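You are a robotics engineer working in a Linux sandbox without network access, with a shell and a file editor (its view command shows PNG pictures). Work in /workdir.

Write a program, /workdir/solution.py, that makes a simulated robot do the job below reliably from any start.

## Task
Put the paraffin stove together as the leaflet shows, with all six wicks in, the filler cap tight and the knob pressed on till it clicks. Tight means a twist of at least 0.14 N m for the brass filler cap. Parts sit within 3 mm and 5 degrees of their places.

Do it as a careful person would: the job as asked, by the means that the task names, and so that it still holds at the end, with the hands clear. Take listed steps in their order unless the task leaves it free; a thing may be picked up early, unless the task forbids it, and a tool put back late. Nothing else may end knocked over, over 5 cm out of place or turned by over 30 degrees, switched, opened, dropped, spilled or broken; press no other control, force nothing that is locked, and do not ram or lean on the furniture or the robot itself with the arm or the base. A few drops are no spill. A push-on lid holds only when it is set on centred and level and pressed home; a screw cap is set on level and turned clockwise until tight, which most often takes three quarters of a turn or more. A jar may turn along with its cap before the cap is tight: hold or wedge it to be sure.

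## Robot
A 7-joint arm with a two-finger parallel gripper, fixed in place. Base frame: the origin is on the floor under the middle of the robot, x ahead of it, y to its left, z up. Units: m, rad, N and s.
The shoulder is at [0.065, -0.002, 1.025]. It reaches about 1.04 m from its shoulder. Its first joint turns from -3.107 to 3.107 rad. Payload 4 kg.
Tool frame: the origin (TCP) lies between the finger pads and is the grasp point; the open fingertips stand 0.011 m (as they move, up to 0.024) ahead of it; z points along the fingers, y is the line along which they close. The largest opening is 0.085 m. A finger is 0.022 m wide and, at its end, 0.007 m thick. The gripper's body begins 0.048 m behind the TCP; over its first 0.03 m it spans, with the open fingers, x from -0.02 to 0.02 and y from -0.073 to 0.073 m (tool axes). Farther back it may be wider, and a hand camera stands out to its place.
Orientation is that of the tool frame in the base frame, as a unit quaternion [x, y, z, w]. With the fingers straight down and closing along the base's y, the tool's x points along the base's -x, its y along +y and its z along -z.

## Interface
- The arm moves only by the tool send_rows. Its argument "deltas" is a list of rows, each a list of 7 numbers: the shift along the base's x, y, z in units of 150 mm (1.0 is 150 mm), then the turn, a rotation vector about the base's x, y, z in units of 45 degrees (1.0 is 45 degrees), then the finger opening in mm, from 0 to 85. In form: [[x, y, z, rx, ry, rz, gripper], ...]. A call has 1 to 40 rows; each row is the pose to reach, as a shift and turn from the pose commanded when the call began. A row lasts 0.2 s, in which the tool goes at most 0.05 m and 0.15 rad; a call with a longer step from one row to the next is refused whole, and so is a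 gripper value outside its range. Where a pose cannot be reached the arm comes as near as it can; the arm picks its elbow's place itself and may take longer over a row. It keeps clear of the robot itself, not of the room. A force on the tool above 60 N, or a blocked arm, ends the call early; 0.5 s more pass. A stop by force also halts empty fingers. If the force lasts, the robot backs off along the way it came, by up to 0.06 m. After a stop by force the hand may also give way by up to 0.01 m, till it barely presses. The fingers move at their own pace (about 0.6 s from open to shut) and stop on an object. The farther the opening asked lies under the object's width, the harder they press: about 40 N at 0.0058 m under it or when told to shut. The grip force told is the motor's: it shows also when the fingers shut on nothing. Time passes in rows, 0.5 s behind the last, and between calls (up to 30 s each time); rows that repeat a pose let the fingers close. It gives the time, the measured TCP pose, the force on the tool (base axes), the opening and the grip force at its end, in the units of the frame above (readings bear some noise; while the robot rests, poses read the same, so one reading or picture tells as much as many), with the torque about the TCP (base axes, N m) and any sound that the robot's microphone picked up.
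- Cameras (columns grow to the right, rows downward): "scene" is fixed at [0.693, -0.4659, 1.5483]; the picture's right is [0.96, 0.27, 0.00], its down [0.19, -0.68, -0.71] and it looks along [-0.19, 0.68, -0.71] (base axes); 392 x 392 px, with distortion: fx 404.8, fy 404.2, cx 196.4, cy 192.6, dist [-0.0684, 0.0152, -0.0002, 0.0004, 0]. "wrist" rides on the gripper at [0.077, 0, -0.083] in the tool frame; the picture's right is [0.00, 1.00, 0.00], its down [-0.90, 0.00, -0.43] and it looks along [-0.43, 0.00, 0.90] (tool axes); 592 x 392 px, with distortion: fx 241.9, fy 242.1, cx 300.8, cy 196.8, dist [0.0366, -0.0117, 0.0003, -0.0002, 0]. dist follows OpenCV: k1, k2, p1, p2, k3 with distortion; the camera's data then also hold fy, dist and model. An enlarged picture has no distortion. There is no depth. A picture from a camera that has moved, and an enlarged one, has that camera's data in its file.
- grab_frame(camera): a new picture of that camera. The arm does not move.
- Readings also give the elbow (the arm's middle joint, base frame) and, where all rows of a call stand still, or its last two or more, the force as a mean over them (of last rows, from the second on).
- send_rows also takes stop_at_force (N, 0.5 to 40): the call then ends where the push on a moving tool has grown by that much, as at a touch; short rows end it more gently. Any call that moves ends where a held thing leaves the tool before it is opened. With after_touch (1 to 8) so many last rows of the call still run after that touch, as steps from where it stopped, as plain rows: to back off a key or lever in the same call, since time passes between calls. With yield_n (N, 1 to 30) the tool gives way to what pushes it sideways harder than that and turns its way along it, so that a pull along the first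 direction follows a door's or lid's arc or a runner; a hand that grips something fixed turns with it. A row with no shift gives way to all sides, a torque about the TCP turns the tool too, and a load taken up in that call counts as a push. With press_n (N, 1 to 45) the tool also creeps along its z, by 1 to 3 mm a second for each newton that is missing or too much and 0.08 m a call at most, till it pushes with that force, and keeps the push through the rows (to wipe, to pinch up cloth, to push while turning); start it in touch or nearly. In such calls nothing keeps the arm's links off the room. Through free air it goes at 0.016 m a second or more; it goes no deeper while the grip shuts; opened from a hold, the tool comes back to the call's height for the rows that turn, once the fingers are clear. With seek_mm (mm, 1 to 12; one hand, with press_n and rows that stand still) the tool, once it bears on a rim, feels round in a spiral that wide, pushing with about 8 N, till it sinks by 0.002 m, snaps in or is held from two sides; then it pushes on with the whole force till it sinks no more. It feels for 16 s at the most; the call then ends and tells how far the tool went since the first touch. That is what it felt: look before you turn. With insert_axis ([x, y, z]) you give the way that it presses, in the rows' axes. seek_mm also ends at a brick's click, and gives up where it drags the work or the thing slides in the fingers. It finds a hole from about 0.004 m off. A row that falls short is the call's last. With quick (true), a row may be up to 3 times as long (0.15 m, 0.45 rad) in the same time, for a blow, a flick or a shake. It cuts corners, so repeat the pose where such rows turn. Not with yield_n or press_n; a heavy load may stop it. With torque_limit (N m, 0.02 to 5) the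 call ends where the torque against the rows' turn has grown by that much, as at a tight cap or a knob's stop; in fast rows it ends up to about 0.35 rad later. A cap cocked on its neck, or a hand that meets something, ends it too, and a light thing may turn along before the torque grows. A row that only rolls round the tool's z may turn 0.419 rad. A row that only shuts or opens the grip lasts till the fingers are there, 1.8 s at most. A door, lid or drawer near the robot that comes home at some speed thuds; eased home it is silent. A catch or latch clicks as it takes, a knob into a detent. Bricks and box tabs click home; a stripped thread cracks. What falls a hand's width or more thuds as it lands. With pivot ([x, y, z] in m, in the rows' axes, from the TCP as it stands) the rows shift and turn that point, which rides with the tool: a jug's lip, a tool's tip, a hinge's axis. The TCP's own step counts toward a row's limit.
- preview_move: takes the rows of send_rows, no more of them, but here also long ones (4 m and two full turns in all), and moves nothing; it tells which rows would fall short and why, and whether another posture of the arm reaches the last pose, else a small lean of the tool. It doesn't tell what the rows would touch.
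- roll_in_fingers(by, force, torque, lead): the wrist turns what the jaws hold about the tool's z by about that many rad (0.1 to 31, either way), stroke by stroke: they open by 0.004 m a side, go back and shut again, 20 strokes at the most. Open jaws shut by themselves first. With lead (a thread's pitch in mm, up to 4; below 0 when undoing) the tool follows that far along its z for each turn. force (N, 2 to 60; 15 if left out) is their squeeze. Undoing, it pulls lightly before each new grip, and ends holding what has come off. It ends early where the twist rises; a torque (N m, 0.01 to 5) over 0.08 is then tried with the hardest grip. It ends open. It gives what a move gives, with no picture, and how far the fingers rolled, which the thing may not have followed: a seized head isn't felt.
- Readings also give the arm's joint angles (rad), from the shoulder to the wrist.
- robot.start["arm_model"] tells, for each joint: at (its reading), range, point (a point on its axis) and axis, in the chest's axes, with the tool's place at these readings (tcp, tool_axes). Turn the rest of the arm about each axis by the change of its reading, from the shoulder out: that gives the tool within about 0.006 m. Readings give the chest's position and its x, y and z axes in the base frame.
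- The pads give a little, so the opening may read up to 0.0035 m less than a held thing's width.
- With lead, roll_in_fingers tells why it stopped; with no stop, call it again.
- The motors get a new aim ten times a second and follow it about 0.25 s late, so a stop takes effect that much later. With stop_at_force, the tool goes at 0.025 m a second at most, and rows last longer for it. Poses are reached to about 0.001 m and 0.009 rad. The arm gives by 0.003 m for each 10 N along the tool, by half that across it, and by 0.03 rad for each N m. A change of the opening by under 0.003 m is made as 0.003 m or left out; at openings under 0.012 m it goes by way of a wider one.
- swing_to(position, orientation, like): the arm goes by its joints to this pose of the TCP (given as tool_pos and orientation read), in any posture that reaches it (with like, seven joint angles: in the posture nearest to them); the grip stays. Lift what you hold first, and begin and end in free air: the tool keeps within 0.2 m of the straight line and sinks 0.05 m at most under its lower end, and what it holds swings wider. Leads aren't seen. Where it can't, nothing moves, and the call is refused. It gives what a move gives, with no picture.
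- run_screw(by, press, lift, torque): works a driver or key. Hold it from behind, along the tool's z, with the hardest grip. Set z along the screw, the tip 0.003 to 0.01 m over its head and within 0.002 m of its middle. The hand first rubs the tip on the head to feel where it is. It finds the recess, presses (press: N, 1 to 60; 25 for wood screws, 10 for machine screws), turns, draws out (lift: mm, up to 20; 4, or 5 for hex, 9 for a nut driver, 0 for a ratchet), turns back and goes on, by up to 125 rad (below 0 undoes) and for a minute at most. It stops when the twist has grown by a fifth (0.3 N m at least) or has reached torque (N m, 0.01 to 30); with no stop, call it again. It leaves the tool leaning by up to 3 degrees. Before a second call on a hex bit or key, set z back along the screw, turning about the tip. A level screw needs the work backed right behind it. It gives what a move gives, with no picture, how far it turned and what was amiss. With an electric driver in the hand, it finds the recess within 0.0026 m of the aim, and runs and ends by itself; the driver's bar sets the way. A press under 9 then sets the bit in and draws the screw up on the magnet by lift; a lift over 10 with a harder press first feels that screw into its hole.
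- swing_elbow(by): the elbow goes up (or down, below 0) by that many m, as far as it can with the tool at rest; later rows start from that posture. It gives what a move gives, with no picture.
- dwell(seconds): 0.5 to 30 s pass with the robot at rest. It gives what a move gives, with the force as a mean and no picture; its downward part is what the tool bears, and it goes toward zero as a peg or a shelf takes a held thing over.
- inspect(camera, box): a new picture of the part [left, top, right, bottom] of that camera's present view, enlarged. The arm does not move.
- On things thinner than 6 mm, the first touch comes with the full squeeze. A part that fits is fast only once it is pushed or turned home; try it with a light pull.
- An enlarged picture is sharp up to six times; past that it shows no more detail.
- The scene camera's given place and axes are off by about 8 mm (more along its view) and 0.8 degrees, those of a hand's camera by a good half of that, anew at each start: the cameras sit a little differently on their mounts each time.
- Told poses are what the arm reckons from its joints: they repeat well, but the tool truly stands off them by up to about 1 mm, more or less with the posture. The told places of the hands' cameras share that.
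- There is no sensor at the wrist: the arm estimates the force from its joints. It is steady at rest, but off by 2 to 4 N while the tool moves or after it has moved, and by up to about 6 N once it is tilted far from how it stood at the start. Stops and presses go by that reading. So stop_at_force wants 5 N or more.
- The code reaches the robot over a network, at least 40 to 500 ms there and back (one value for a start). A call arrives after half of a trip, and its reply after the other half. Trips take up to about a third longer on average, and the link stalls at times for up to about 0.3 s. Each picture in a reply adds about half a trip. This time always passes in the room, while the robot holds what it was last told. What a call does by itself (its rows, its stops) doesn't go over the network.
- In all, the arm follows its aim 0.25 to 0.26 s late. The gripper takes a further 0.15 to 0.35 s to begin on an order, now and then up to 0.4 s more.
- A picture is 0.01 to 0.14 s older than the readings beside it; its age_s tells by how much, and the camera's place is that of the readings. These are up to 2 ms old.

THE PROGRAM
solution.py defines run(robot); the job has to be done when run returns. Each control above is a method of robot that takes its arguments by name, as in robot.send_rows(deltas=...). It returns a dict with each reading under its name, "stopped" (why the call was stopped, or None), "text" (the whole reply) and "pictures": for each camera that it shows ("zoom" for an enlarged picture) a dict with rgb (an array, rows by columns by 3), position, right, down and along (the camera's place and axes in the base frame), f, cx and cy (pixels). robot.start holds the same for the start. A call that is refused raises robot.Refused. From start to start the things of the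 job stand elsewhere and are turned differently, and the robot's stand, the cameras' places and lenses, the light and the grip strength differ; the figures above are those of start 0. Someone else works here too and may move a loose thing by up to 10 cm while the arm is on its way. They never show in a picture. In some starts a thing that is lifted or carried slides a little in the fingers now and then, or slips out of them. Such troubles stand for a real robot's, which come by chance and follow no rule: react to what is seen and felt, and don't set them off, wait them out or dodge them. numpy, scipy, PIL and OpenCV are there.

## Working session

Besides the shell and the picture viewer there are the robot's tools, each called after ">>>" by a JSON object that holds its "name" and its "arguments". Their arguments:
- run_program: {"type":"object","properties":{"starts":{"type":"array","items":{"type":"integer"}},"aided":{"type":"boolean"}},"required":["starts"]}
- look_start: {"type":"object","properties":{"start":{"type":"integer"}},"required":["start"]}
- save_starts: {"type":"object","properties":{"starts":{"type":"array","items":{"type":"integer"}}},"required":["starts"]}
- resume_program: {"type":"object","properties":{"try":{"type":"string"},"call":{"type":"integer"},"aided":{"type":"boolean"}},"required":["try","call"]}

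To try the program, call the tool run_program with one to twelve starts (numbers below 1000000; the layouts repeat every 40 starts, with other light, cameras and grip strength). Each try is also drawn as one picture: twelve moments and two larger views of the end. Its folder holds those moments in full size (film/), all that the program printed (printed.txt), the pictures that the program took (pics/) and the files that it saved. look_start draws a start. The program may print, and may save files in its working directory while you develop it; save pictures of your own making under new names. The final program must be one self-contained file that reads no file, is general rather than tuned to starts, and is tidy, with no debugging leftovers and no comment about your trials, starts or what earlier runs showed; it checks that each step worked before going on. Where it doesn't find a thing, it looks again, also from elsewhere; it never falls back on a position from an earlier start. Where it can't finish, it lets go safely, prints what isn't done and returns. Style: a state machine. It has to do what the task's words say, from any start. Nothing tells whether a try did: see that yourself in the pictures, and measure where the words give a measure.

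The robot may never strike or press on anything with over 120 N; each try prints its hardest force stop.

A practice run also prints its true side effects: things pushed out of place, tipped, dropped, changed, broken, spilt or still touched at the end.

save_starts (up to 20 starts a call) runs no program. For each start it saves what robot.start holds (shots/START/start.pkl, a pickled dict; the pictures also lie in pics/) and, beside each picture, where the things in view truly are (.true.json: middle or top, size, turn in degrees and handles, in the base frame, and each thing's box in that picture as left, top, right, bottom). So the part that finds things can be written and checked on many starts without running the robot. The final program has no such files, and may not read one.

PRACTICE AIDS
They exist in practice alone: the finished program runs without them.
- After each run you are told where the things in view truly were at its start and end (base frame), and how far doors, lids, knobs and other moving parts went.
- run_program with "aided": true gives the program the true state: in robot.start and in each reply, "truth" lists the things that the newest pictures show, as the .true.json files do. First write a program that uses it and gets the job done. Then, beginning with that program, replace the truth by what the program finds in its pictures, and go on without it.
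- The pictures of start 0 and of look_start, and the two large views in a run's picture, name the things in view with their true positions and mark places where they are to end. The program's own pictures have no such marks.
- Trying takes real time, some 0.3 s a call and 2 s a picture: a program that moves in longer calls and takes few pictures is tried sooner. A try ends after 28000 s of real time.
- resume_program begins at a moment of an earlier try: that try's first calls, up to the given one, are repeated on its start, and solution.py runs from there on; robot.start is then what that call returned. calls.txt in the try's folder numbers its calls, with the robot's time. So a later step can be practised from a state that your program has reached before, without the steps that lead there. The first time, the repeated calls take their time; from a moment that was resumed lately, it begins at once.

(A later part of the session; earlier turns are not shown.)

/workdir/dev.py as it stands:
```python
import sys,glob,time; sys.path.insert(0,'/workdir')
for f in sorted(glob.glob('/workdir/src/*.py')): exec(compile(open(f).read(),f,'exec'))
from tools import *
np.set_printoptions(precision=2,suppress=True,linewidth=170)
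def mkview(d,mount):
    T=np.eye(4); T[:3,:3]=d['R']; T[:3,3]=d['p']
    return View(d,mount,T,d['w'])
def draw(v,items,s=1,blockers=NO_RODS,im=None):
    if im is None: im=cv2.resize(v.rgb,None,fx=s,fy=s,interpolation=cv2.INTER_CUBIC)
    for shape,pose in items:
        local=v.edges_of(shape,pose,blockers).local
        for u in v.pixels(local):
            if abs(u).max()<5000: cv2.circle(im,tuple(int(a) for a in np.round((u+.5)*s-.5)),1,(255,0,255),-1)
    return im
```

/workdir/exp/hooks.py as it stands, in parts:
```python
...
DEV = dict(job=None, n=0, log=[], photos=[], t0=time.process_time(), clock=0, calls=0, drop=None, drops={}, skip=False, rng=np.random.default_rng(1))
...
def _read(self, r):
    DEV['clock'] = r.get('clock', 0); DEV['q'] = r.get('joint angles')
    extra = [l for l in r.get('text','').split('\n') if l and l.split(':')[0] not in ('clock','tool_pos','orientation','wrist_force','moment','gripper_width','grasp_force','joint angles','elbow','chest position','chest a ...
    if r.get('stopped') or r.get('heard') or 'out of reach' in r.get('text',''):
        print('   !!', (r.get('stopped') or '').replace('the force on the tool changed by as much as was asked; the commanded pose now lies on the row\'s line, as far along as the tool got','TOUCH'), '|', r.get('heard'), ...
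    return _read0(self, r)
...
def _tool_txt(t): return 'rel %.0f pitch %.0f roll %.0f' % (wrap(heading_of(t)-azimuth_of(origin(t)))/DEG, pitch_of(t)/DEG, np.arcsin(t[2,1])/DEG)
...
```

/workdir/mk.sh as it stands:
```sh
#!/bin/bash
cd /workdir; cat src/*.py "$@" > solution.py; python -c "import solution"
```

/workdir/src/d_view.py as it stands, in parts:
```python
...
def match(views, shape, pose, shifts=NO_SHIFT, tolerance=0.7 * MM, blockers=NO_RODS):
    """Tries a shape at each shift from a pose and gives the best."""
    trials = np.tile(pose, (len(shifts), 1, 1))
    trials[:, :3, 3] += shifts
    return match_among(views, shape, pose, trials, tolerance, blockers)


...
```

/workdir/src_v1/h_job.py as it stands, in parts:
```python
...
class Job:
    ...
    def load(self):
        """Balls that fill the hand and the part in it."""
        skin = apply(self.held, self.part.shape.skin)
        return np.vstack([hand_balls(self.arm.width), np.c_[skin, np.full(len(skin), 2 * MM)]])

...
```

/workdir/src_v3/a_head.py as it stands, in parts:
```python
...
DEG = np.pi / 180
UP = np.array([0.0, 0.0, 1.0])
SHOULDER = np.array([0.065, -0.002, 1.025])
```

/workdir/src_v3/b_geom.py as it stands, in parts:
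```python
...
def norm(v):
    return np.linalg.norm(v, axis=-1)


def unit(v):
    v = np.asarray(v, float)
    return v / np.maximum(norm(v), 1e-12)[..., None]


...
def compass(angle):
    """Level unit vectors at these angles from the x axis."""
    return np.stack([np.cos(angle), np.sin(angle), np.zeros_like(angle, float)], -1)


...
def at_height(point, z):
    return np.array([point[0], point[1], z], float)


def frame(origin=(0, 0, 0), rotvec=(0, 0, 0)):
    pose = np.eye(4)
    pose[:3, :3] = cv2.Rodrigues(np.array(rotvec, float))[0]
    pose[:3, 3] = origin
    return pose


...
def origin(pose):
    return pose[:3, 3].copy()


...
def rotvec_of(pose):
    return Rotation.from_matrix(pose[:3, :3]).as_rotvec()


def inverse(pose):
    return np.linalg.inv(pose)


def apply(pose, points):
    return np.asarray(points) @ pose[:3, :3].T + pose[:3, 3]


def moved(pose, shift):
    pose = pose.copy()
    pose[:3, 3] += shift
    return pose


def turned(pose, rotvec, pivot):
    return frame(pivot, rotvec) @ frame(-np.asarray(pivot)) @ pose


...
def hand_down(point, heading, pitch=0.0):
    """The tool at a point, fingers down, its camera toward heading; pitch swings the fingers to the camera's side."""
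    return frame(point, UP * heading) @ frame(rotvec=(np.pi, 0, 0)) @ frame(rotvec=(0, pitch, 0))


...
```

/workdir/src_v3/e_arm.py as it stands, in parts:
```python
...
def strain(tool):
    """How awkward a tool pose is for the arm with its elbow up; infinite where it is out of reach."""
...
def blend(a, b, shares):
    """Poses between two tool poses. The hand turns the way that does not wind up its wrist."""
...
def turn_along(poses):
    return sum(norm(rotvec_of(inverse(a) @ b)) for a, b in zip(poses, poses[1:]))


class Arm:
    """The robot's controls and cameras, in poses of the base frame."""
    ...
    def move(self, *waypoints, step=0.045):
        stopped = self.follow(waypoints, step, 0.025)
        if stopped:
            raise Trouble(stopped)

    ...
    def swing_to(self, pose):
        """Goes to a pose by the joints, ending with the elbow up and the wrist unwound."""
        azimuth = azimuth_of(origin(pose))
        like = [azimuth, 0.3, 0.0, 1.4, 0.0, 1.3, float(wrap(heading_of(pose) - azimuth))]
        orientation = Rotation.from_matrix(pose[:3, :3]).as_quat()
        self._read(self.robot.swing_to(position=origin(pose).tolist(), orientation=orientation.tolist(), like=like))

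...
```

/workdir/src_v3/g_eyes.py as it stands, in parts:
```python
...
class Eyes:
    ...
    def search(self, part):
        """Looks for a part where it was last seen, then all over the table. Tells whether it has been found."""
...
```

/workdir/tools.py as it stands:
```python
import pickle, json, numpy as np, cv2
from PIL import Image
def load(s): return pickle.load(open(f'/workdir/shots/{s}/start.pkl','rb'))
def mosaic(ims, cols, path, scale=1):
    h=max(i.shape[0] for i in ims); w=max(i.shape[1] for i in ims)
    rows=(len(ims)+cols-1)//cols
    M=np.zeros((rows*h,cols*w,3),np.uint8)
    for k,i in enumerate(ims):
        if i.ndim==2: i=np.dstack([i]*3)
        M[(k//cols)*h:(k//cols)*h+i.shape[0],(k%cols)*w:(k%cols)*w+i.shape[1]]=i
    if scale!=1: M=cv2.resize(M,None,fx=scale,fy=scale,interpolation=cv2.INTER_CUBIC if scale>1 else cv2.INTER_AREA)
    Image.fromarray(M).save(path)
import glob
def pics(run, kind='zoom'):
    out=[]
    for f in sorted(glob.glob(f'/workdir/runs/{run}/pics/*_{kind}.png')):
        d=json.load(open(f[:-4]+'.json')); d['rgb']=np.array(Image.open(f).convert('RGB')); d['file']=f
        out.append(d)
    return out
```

```bash
cd /workdir; cat > exp/ik.py <<'E'
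def run(robot):
    arm = Arm(robot); rng = np.random.default_rng(int(abs(robot.start['tool_pos'][0]) * 1e6)); L = []
    arm.move(moved(arm.tool, UP * (1.12 - arm.tool[2, 3])))
    def rows_of(poses): return [[*(origin(p) - origin(arm.aim)) / 0.15, *rotvec_of(p @ inverse(arm.aim)) / (np.pi / 4), 85] for p in poses]
    for k in range(26):
        az = rng.uniform(10, 80) * DEG; d = rng.uniform(.38, .65)
        big = k % 3 != 0
        goal = hand_down(at_height(SHOULDER + compass(az) * d, rng.uniform(1.08, 1.13)), az + rng.uniform(-110, 110) * DEG, (rng.choice([-35, 50, 40]) if big else rng.uniform(0, 20)) * DEG)
        if np.isinf(strain(goal)): continue
        n = int(max(norm(origin(goal) - origin(arm.aim)) / .03, turn_along(blend(arm.aim, goal, np.linspace(0, 1, 5))) / .12)) + 1
        poses = blend(arm.aim, goal, np.arange(1, n + 1) / n)
        if turn_along([arm.aim, goal]) < 2.7:
            r = robot.preview_move(deltas=rows_of(poses[:40]))
            if k < 3 or 'short' in r['text']: print('PREVIEW', {a: b for a, b in r.items() if a != 'pictures'})
        short = False
        for i in range(0, n, 4):
            r = robot.send_rows(deltas=rows_of(poses[i:i + 4])); arm._read(r)
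            L.append(dict(k=k, poses=poses[i:i + 4], tool=arm.tool, q=r['joint angles'], short='out of reach' in r['text']))
            if 'out of reach' in r['text']: short = True; break
            arm.aim = poses[i:i + 4][-1]
        print(k, _tool_txt(goal), 'd %.2f' % d, np.array(r['joint angles']), 'SHORT' * short)
        if short:
            try: arm.swing_to(hand_down(at_height(SHOULDER + compass(az) * .45, 1.16), az, .25)); print('swung')
            except robot.Refused as e: print('refused', e); break
            L.append(dict(k=-1, poses=[], tool=arm.tool, q=DEV['q'], short=True))
    pickle.dump(dict(L=L, start={a: b for a, b in robot.start.items() if a != 'pictures'}), open('ik.pkl', 'wb'))
E
./mk.sh exp/hooks.py exp/ik.py; python show.py 021_start7 188 190 179 180 
```

```text
(no output)
```

View /workdir/tmp/show.png

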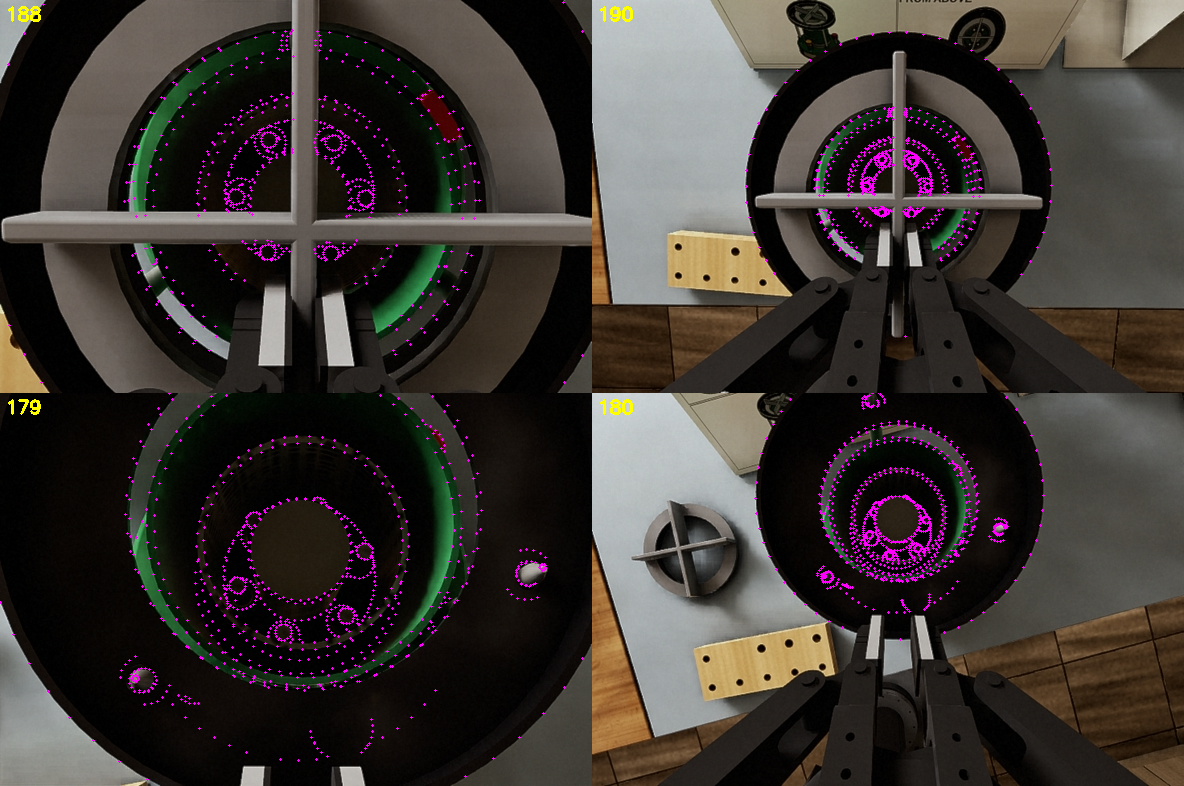

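>>> {"name": "run_program", "arguments": {"starts": [0,1], "aided": true}}

```text
start 0: the program ran to its end; ended at 138 s after 106 calls; force stops 0; side effects: none; picture: runs/022_start0/film.png
truly, at the start (base frame, m): stove tank middle [0.576, 0.366, 0.79], turned -48.0 degrees; cotton wick middle [0.235, 0.527, 0.772], turned -44.0 degrees; cotton wick middle [0.265, 0.498, 0.772], turned -44.0 degrees; cotton wick middle [0.295, 0.468, 0.772], turned -44.0 degrees; cotton wick middle [0.325, 0.439, 0.772], turned -44.0 degrees; cotton wick middle [0.355, 0.41, 0.772], turned -44.0 degrees; cotton wick middle [0.265, 0.558, 0.772], turned -44.0 degrees; stove leg middle [0.326, 0.5, 0.818], turned -44.0 degrees; stove leg middle [0.356, 0.47, 0.818], turned -44.0 degrees; stove leg middle [0.386, 0.441, 0.818], turned -44.0 degrees; inner burner sleeve middle [0.55, 0.174, 0.77], turned -64.0 degrees; outer burner sleeve middle [0.641, 0.137, 0.775], turned -44.0 degrees; green chimney middle [0.463, 0.529, 0.787], turned -43.0 degrees; black top ring middle [0.828, 0.17, 0.748], turned -44.0 degrees; pan support middle [0.38, 0.693, 0.755], turned 145.0 degrees; brass filler cap middle [0.799, -0.022, 0.748], turned 68.0 degrees
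truly, at the end (base frame, m): stove tank middle [0.576, 0.366, 0.79], turned -48.0 degrees; cotton wick middle [0.235, 0.527, 0.772], turned -44.0 degrees; cotton wick middle [0.265, 0.498, 0.772], turned -44.0 degrees; cotton wick middle [0.295, 0.468, 0.772], turned -44.0 degrees; cotton wick middle [0.325, 0.439, 0.772], turned -44.0 degrees; cotton wick middle [0.355, 0.41, 0.772], turned -44.0 degrees; cotton wick middle [0.265, 0.558, 0.772], turned -44.0 degrees; stove leg middle [0.326, 0.5, 0.818], turned -44.0 degrees; stove leg middle [0.356, 0.47, 0.818], turned -44.0 degrees; stove leg middle [0.386, 0.441, 0.818], turned -44.0 degrees; inner burner sleeve middle [0.55, 0.174, 0.77], turned -64.0 degrees; outer burner sleeve middle [0.641, 0.137, 0.775], turned -44.0 degrees; green chimney middle [0.463, 0.529, 0.787], turned -43.0 degrees; black top ring middle [0.828, 0.17, 0.748], turned -44.0 degrees; pan support middle [0.38, 0.693, 0.755], turned 145.0 degrees; brass filler cap middle [0.799, -0.022, 0.748], turned 68.0 degrees
7], 'yaw': -44.0, 'tilt': 0, 'foot_top_z': [0.745, 0.892]}, {'name': 'stove leg', 'centre': [0.386, 0.441, 0.818], 'size': [0.018, 0.018, 0.147], 'yaw': -44.0, 'tilt': 0, 'foot_top_z': [0.745, 0.892]}, {'name': 'inner burner sleeve', 'centre': [0.55, 0.174, 0.77], 'size': [0.046, 0.046, 0.06], 'yaw': -64.0, 'tilt': 0, 'foot_top_z': [0.74, 0.8]}, {'name': 'outer burner sleeve', 'centre': [0.641, 0.137, 0.775], 'size': [0.089, 0.089, 0.07], 'yaw': -44.0, 'tilt': 0, 'foot_top_z': [0.74, 0.81]}, {'name': 'green chimney', 'centre': [0.463, 0.529, 0.787], 'size': [0.118, 0.118, 0.095], 'yaw': -43.0, 'tilt': 0, 'foot_top_z': [0.74, 0.835]}, {'name': 'black top ring', 'centre': [0.828, 0.17, 0.748], 'size': [0.21, 0.207, 0.017], 'yaw':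 -44.0, 'tilt': 0, 'foot_top_z': [0.74, 0.757]}, {'name': 'pan support', 'centre': [0.38, 0.693, 0.755], 'size': [0.142, 0.142, 0.031], 'yaw': 145.0, 'tilt': 0, 'foot_top_z': [0.74, 0.771]}, {'name': 'brass filler cap', 'centre': [0.799, -0.022, 0.748], 'size': [0.032, 0.032, 0.017], 'yaw': 68.0, 'tilt': 0, 'foot_top_z': [0.74, 0.757]}]}
2 rel -56 pitch 40 roll 0 d 0.47 [ 1.6  0.3 -0.2  1.7  0.8  1.2 -1.7] 
3 rel 11 pitch 8 roll 0 d 0.55 [ 0.4  0.5  0.3  1.  -0.2  1.5  0.3] 
4 rel 80 pitch 40 roll 0 d 0.60 [ 0.6  0.8 -0.3  0.8 -0.5  1.6  1.6] 
5 rel 40 pitch 50 roll 0 d 0.47 [-0.1  0.1 -0.   1.9 -1.   1.   1.7] 
6 rel 31 pitch 4 roll 0 d 0.41 [ 0.7  0.2 -0.6  1.4  0.1  1.5  0.5] 
8 rel -65 pitch 40 roll 0 d 0.46 [ 0.6  0.3 -0.3  1.6  0.8  1.4 -1.9] 
10 rel -47 pitch 40 roll 0 d 0.49 [ 0.5  0.2 -0.3  1.6  0.8  1.2 -1.5] 
11 rel -97 pitch -35 roll 0 d 0.53 [ 0.   0.6 -0.4  1.  -0.4  1.6 -1.5] 
12 rel -48 pitch 20 roll 0 d 0.45 [ 0.2  0.2 -0.3  1.4  0.4  1.3 -1.1] 
13 rel -46 pitch 40 roll 0 d 0.63 [ 0.7  0.6 -0.4  1.2  0.9  1.2 -1.4] 
14 rel -33 pitch 50 roll 0 d 0.57 [ 0.7  0.3 -0.4  1.7  1.1  0.9 -1.6] 
15 rel -11 pitch 6 roll 0 d 0.62 [ 1.   0.8 -0.7  0.5  0.6  1.8 -0.3] 
16 rel -5 pitch 40 roll 0 d 0.64 [ 0.4  0.6 -1.1  1.5  1.   0.8 -0.8] 
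18 rel -42 pitch 11 roll 0 d 0.60 [ 0.5  0.7 -0.8  0.7  0.7  1.7 -1. ] 
19 rel 22 pitch 50 roll 0 d 0.49 [-0.6  0.6 -1.8  2.   0.6  0.5 -0.1] 
20 rel -55 pitch 40 roll 0 d 0.61 [ 0.5  0.6 -0.6  1.2  1.   1.4 -1.6] 
21 rel -81 pitch 3 roll 0 d 0.49 [ 0.4  0.5 -0.8  1.2  0.4  1.6 -1.7] 
22 rel 42 pitch 40 roll 0 d 0.55 [-0.1  0.9 -1.7  1.6  0.7  1.   0.3] 
23 rel -78 pitch 50 roll 0 d 0.48 [-2.1 -0.6 -2.5  1.4  0.5  1.3 -1.7] 
25 rel 65 pitch 50 roll 0 d 0.41 [-0.1  1.2 -2.1  1.7  0.7  1.3  0.5]

start 1: the program ran to its end; ended at 113 s after 97 calls; force stops 0; side effects: none; picture: runs/022_start1/film.png
truly, at the start (base frame, m): stove tank middle [0.499, 0.439, 0.79], turned -46.0 degrees; cotton wick middle [0.155, 0.589, 0.772], turned -47.0 degrees; cotton wick middle [0.184, 0.558, 0.772], turned -47.0 degrees; cotton wick middle [0.213, 0.528, 0.772], turned -47.0 degrees; cotton wick middle [0.241, 0.497, 0.772], turned -47.0 degrees; cotton wick middle [0.27, 0.467, 0.772], turned -47.0 degrees; cotton wick middle [0.187, 0.619, 0.772], turned -47.0 degrees; stove leg middle [0.245, 0.558, 0.818], turned -47.0 degrees; stove leg middle [0.273, 0.527, 0.818], turned -47.0 degrees; stove leg middle [0.302, 0.497, 0.818], turned -47.0 degrees; inner burner sleeve middle [0.614, 0.143, 0.77], turned -28.0 degrees; outer burner sleeve middle [0.543, 0.23, 0.775], turned -43.0 degrees; green chimney middle [0.351, 0.595, 0.787], turned -139.0 degrees; black top ring middle [0.779, 0.215, 0.748], turned -43.0 degrees; pan support middle [0.285, 0.801, 0.755], turned -97.0 degrees; brass filler cap middle [0.656, 0.058, 0.748], turned -45.0 degrees
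truly, at the end (base frame, m): stove tank middle [0.499, 0.439, 0.79], turned -46.0 degrees; cotton wick middle [0.155, 0.589, 0.772], turned -47.0 degrees; cotton wick middle [0.184, 0.558, 0.772], turned -47.0 degrees; cotton wick middle [0.213, 0.528, 0.772], turned -47.0 degrees; cotton wick middle [0.241, 0.497, 0.772], turned -47.0 degrees; cotton wick middle [0.27, 0.467, 0.772], turned -47.0 degrees; cotton wick middle [0.187, 0.619, 0.772], turned -47.0 degrees; stove leg middle [0.245, 0.558, 0.818], turned -47.0 degrees; stove leg middle [0.273, 0.527, 0.818], turned -47.0 degrees; stove leg middle [0.302, 0.497, 0.818], turned -47.0 degrees; inner burner sleeve middle [0.614, 0.143, 0.77], turned -28.0 degrees; outer burner sleeve middle [0.543, 0.23, 0.775], turned -43.0 degrees; green chimney middle [0.351, 0.595, 0.787], turned -139.0 degrees; black top ring middle [0.779, 0.215, 0.748], turned -43.0 degrees; pan support middle [0.285, 0.801, 0.755], turned -97.0 degrees; brass filler cap middle [0.656, 0.058, 0.748], turned -45.0 degrees
 leg', 'centre': [0.245, 0.558, 0.818], 'size': [0.018, 0.018, 0.147], 'yaw': -47.0, 'tilt': 0, 'foot_top_z': [0.745, 0.892]}, {'name': 'stove leg', 'centre': [0.273, 0.527, 0.818], 'size': [0.018, 0.018, 0.147], 'yaw': -47.0, 'tilt': 0, 'foot_top_z': [0.745, 0.892]}, {'name': 'stove leg', 'centre': [0.302, 0.497, 0.818], 'size': [0.018, 0.018, 0.147], 'yaw': -47.0, 'tilt': 0, 'foot_top_z': [0.745, 0.892]}, {'name': 'inner burner sleeve', 'centre': [0.614, 0.143, 0.77], 'size': [0.046, 0.046, 0.06], 'yaw': -28.0, 'tilt': 0, 'foot_top_z': [0.74, 0.8]}, {'name': 'outer burner sleeve', 'centre': [0.543, 0.23, 0.775], 'size': [0.089, 0.089, 0.07], 'yaw': -43.0, 'tilt': 0, 'foot_top_z': [0.74, 0.81]}, {'name': 'green chimney',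 'centre': [0.351, 0.595, 0.787], 'size': [0.118, 0.118, 0.095], 'yaw': -139.0, 'tilt': 0, 'foot_top_z': [0.74, 0.835]}, {'name': 'black top ring', 'centre': [0.779, 0.215, 0.748], 'size': [0.21, 0.207, 0.017], 'yaw': -43.0, 'tilt': 0, 'foot_top_z': [0.74, 0.757]}, {'name': 'pan support', 'centre': [0.285, 0.801, 0.755], 'size': [0.142, 0.142, 0.031], 'yaw': -97.0, 'tilt': 0, 'foot_top_z': [0.74, 0.771]}, {'name': 'brass filler cap', 'centre': [0.656, 0.058, 0.748], 'size': [0.032, 0.032, 0.017], 'yaw': -45.0, 'tilt': 0, 'foot_top_z': [0.74, 0.757]}]}
2 rel -28 pitch 40 roll 0 d 0.59 [ 1.   0.3  0.2  1.5  0.5  0.8 -0.9] 
3 rel -92 pitch 20 roll 0 d 0.54 [ 1.4  0.6  0.2  0.9  0.2  1.7 -1.7] 
4 rel 90 pitch 40 roll 0 d 0.50 [ 0.   0.6 -0.6  1.1 -0.4  1.6  1.7] 
5 rel -65 pitch 50 roll 0 d 0.52 [ 0.8  0.4 -0.3  1.4  1.   1.5 -1.9] 
9 rel -18 pitch 4 roll 0 d 0.52 [ 0.1  0.5 -0.4  1.1  0.2  1.5 -0.4] 
10 rel -9 pitch 50 roll 0 d 0.53 [ 0.4  0.1 -0.6  1.9  0.7  0.4 -0.8] 
12 rel -21 pitch 14 roll 0 d 0.60 [ 0.3  0.6 -0.5  1.   0.4  1.4 -0.6] 
13 rel 90 pitch -35 roll 0 d 0.47 [ 0.5  0.6 -0.7  1.2  0.9  1.8  1. ] 
15 rel 106 pitch 11 roll 0 d 0.49 [ 0.3  0.7 -1.   1.   0.4  1.7  1.6] 
16 rel -24 pitch 50 roll 0 d 0.61 [ 0.7  0.3  0.3  1.7  0.7  0.6 -1.1] 
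17 rel -5 pitch 40 roll 0 d 0.57 [ 0.4  0.2 -0.1  1.7  0.2  0.6 -0.2] 
18 rel 76 pitch 17 roll 0 d 0.45 [ 0.6  0.4 -0.8  1.3 -0.   1.4  1.3] 
20 rel 72 pitch 40 roll 0 d 0.47 [-0.1  0.4 -0.7  1.4 -0.4  1.3  1.6] 
21 rel -58 pitch 18 roll 0 d 0.40 [-0.3  0.2 -0.8  1.5  0.4  1.4 -1.4] 
22 rel 57 pitch 50 roll 0 d 0.43 [ 0.2  0.2  0.3  1.8 -0.9  1.4  1.9] 
23 rel -59 pitch 40 roll 0 d 0.54 [ 0.7  0.4 -0.4  1.4  0.9  1.3 -1.7] 
24 rel 90 pitch 20 roll 0 d 0.46 [-0.5  0.8 -1.5  1.2  0.5  1.6  1.2]
```

```bash
cd /workdir; grep PREVIEW runs/022_start*/printed.txt | sed "s/, 'truth.*//" | cut -c1-420 | head -5; cat > t24.py <<'E'
from dev import *
def chain(M,chest):
    def fk(q):
        T=np.eye(4); J=[]
        for p,a,at,qq in zip(M['point'],M['axis'],M['at'],q):
            p=apply(T,np.array(p)+chest); a=T[:3,:3]@unit(a); J.append((p,a)); T=turned(T,a*(qq-at),p)
        E=frame(np.array(M['tcp'])+chest); u,_,vt=np.linalg.svd(np.transpose(M['tool_axes'])); E[:3,:3]=u@vt; E=T@E
        return E,np.array([[*np.cross(a,origin(E)-p),*a] for p,a in J]).T
    return fk
if __name__=='__main__':
  for run in ('022_start0','022_start1'):
    D=pickle.load(open(f'runs/{run}/ik.pkl','rb')); S=D['start']; fk=chain(S['arm_model'],np.array(S['chest position'])); L=D['L']; N=[]
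    for a,b in zip(L,L[1:]):
        q=np.array(a['q']); 
        for p in b['poses']:
            for _ in range(6):
                E,J=fk(q); e=np.r_[origin(p)-origin(E),rotvec_of(p@inverse(E))]; q=q+np.linalg.pinv(J)@e*.6
        d=np.array(b['q'])-q; n=np.linalg.svd(fk(q)[1])[2][-1]; n*=np.sign(n[2])
        N.append((d@n,norm(d-(d@n)*n),norm(q-a['q']),*q,*n))
    N=np.array(N); print(run,'null err',np.percentile(N[:,0],(0,10,50,90,100)),'other',np.percentile(N[:,1],(50,90,100)),'move',np.median(N[:,2]))
    for r in N[np.argsort(-abs(N[:,0]))[:8]]: print(r[:3],r[3:10],r[10:])
E
python t24.py
```

```text
runs/022_start0/printed.txt:PREVIEW {'stopped': None, 'text': 'every row is in reach', 'every row is in reach': ''
runs/022_start0/printed.txt:PREVIEW {'stopped': None, 'text': 'every row is in reach', 'every row is in reach': ''
runs/022_start1/printed.txt:PREVIEW {'stopped': None, 'text': 'every row is in reach', 'every row is in reach': ''
runs/022_start1/printed.txt:PREVIEW {'stopped': None, 'text': 'would fall short: row 12, 13, 14, 15 (row 12: joint 6 at its end (1 is at the shoulder); short by 0.002 m and 0.122 rad; another posture of the arm reaches the last pose)', 'would fall short': 'row 12, 13, 14, 15 (row 12: joint 6 at its end (1 is at the shoulder); short by 0.002 m and 0.122 rad; another posture of the arm reaches the last pose)'
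runs/022_start1/printed.txt:PREVIEW {'stopped': None, 'text': 'every row is in reach', 'every row is in reach': ''
022_start0 null err [-0.84 -0.04 -0.    0.03  0.08] other [0.01 0.02 0.45] move 0.5068441390216705
[-0.84  0.45  0.47] [-1.11 -0.28 -1.74  1.94  0.5   0.62 -1.16] [ 0.21 -0.26  0.47 -0.   -0.59 -0.16  0.54]
[-0.44  0.04  1.41] [ 0.64  0.49 -0.73  1.36  0.61  0.89 -0.54] [ 0.35 -0.17  0.67  0.01 -0.51 -0.18  0.33]
[-0.4   0.01  0.62] [ 1.81  0.3   0.08  1.62  0.76  1.21 -1.69] [ 0.57 -0.01  0.76  0.02 -0.22 -0.16  0.18]
[-0.32  0.03  0.44] [-1.7  -0.32 -2.33  1.76  0.69  0.98 -1.6 ] [ 0.49 -0.16  0.72 -0.01 -0.33 -0.17  0.28]
[-0.23  0.02  0.41] [ 1.85  0.61  0.36  1.16  0.68  1.39 -1.64] [ 0.38  0.06  0.75  0.02 -0.43 -0.19  0.25]
[-0.15  0.02  0.46] [ 1.7   0.43  0.47  1.26  0.38  1.43 -1.51] [ 0.45  0.07  0.77  0.02 -0.34 -0.1   0.26]
[-0.11  0.01  0.3 ] [ 0.44  0.54 -0.99  1.5   0.94  0.78 -0.78] [ 0.28 -0.24  0.63  0.01 -0.53 -0.29  0.32]
[0.08 0.01 1.22] [-0.01  0.18 -0.98  1.83  0.88  0.65 -1.06] [ 0.52 -0.16  0.7   0.01 -0.33 -0.18  0.25]
022_start1 null err [-1.12 -0.04  0.    0.02  0.42] other [0.01 0.02 1.11] move 0.5756091222418122
[-1.12  0.14  0.55] [ 0.72  0.73  0.64  0.69 -0.49  2.16 -0.21] [ 0.24  0.09  0.8   0.02 -0.45  0.12  0.26]
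[-0.55  0.09  1.27] [-0.1   0.14 -0.66  1.74  0.15  0.74 -0.11] [ 0.6  -0.09  0.72  0.02 -0.25 -0.02  0.21]
[-0.45  0.02  1.13] [ 0.5   0.14 -0.12  1.65 -0.45  0.95  0.93] [ 0.63 -0.03  0.74  0.02 -0.16  0.05  0.14]
[0.42 0.05 1.38] [ 0.42  0.25 -0.09  1.69  0.79  0.57 -1.05] [ 0.56 -0.03  0.71  0.02 -0.33 -0.13  0.24]
[0.37 0.02 1.  ] [ 0.05 -0.09  0.01  1.96 -0.75  0.92  1.29] [ 0.73 -0.02  0.67  0.02  0.08 -0.06 -0.08]
[0.36 1.11 0.  ] [ 0.43  0.68 -0.27  0.7   0.05  2.05 -0.4 ] [ 0.27 -0.07  0.8   0.02 -0.44 -0.01  0.27]
[0.27 0.02 1.24] [ 0.46  0.18 -0.55  1.8   1.03  0.95 -1.54] [ 0.61 -0.09  0.75  0.02 -0.17 -0.15  0.11]
[-0.24  0.02  1.52] [ 0.41 -0.06 -0.09  2.02 -0.21  0.4   0.26] [ 0.71 -0.01  0.67  0.02  0.15 -0.01 -0.14]
```

```bash
cd /workdir; cat > t25.py <<'E'
import glob,re,sys,numpy as np,collections
G=collections.defaultdict(list)
for d in sorted(glob.glob(f'/workdir/runs/{sys.argv[1]}*')):
    st=''
    for l in open(d+'/printed.txt'):
        if l.startswith('>>'): st=l[3:].split(' t=')[0]
        m=re.match(r'\s+measure_(\w+) v .*?scores? (\S+)',l)
        if m:
            e=re.search(r'T-e \[(.*?)\]',l); G[m[1],st].append((float(m[2]),norm if False else np.hypot(*np.array(e[1].split(),float)[:2]) if e else np.nan))
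for k,v in G.items(): v=np.array(v); print(k,len(v),'score min %.2f med %.2f'%(v[:,0].min(),np.median(v[:,0])),'err max %.1f'%np.nanmax(np.r_[0,v[:,1]]))
E
python t25.py 021 | sort
```

```text
('loose', 'approach chimney') 14 score min 0.64 med 0.78 err max 1.6
('loose', 'approach filler cap') 14 score min 0.67 med 0.77 err max 2.4
('loose', 'approach inner sleeve') 14 score min 0.77 med 0.80 err max 1.7
('loose', 'approach knob') 18 score min 0.66 med 0.74 err max 0.0
('loose', 'approach leg') 42 score min 0.77 med 0.80 err max 2.1
('loose', 'approach outer sleeve') 14 score min 0.53 med 0.60 err max 2.0
('loose', 'approach pan support') 16 score min 0.76 med 0.80 err max 2.1
('loose', 'approach top ring') 19 score min 0.05 med 0.76 err max 47.2
('loose', 'approach wick') 84 score min 0.65 med 0.77 err max 2.0
('seated', 'let_go chimney') 7 score min 0.63 med 0.64 err max 1.8
('seated', 'let_go filler cap') 7 score min 0.73 med 0.79 err max 2.0
('seated', 'let_go inner sleeve') 7 score min 0.75 med 0.83 err max 1.9
('seated', 'let_go knob') 7 score min 0.66 med 0.71 err max 0.0
('seated', 'let_go leg') 21 score min 0.69 med 0.78 err max 2.7
('seated', 'let_go outer sleeve') 7 score min 0.63 med 0.69 err max 1.5
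('seated', 'let_go pan support') 7 score min 0.72 med 0.77 err max 2.5
('seated', 'let_go top ring') 7 score min 0.57 med 0.65 err max 2.6
('seated', 'let_go wick') 42 score min 0.42 med 0.61 err max 2.0
('seated', 'tighten_cap filler cap') 7 score min 0.78 med 0.80 err max 2.2
('stove', 'line_up chimney') 15 score min 0.24 med 0.37 err max 1.9
('stove', 'line_up filler cap') 15 score min 0.75 med 0.79 err max 1.9
('stove', 'line_up inner sleeve') 14 score min 0.61 med 0.69 err max 1.8
('stove', 'line_up knob') 22 score min 0.61 med 0.69 err max 2.0
('stove', 'line_up leg') 49 score min 0.27 med 0.36 err max 2.5
('stove', 'line_up outer sleeve') 14 score min 0.32 med 0.57 err max 1.6
('stove', 'line_up pan support') 18 score min 0.16 med 0.23 err max 2.2
('stove', 'line_up top ring') 14 score min 0.35 med 0.43 err max 2.4
('stove', 'line_up wick') 84 score min 0.62 med 0.72 err max 2.1
('stove', 'search knob') 1 score min 0.84 med 0.84 err max 1.2
('stove', 'search pan support') 1 score min 0.24 med 0.24 err max 1.8
('stove', 'search top ring') 3 score min 0.38 med 0.39 err max 1.2
('stove', 'tighten_cap filler cap') 7 score min 0.70 med 0.75 err max 2.3
```

```bash
cd /workdir; ls; wc -l src/*.py; cat mk.sh
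```

```text
an.py
dev.py
exp
mk.sh
pics
prof.py
runs
shots
show.py
solution.py
src
src_v1
src_v2
src_v3
start0
sub.py
t1.py
t10.py
t11.py
t12.py
t13.py
t14.py
t15.py
t16.py
t17.py
t18.py
t19.py
t2.py
t20.py
t21.py
t22.py
t23.py
t24.py
t25.py
t3.py
t4.py
t5.py
t6.py
t7.py
t8.py
t9.py
tmp
tools.py
    22 src/a_head.py
   178 src/b_geom.py
   297 src/c_shapes.py
   332 src/d_view.py
   206 src/e_arm.py
   367 src/f_room.py
   274 src/g_eyes.py
   366 src/h_job.py
  2042 total
#!/bin/bash
cd /workdir; cat src/*.py "$@" > solution.py; python -c "import solution"
```

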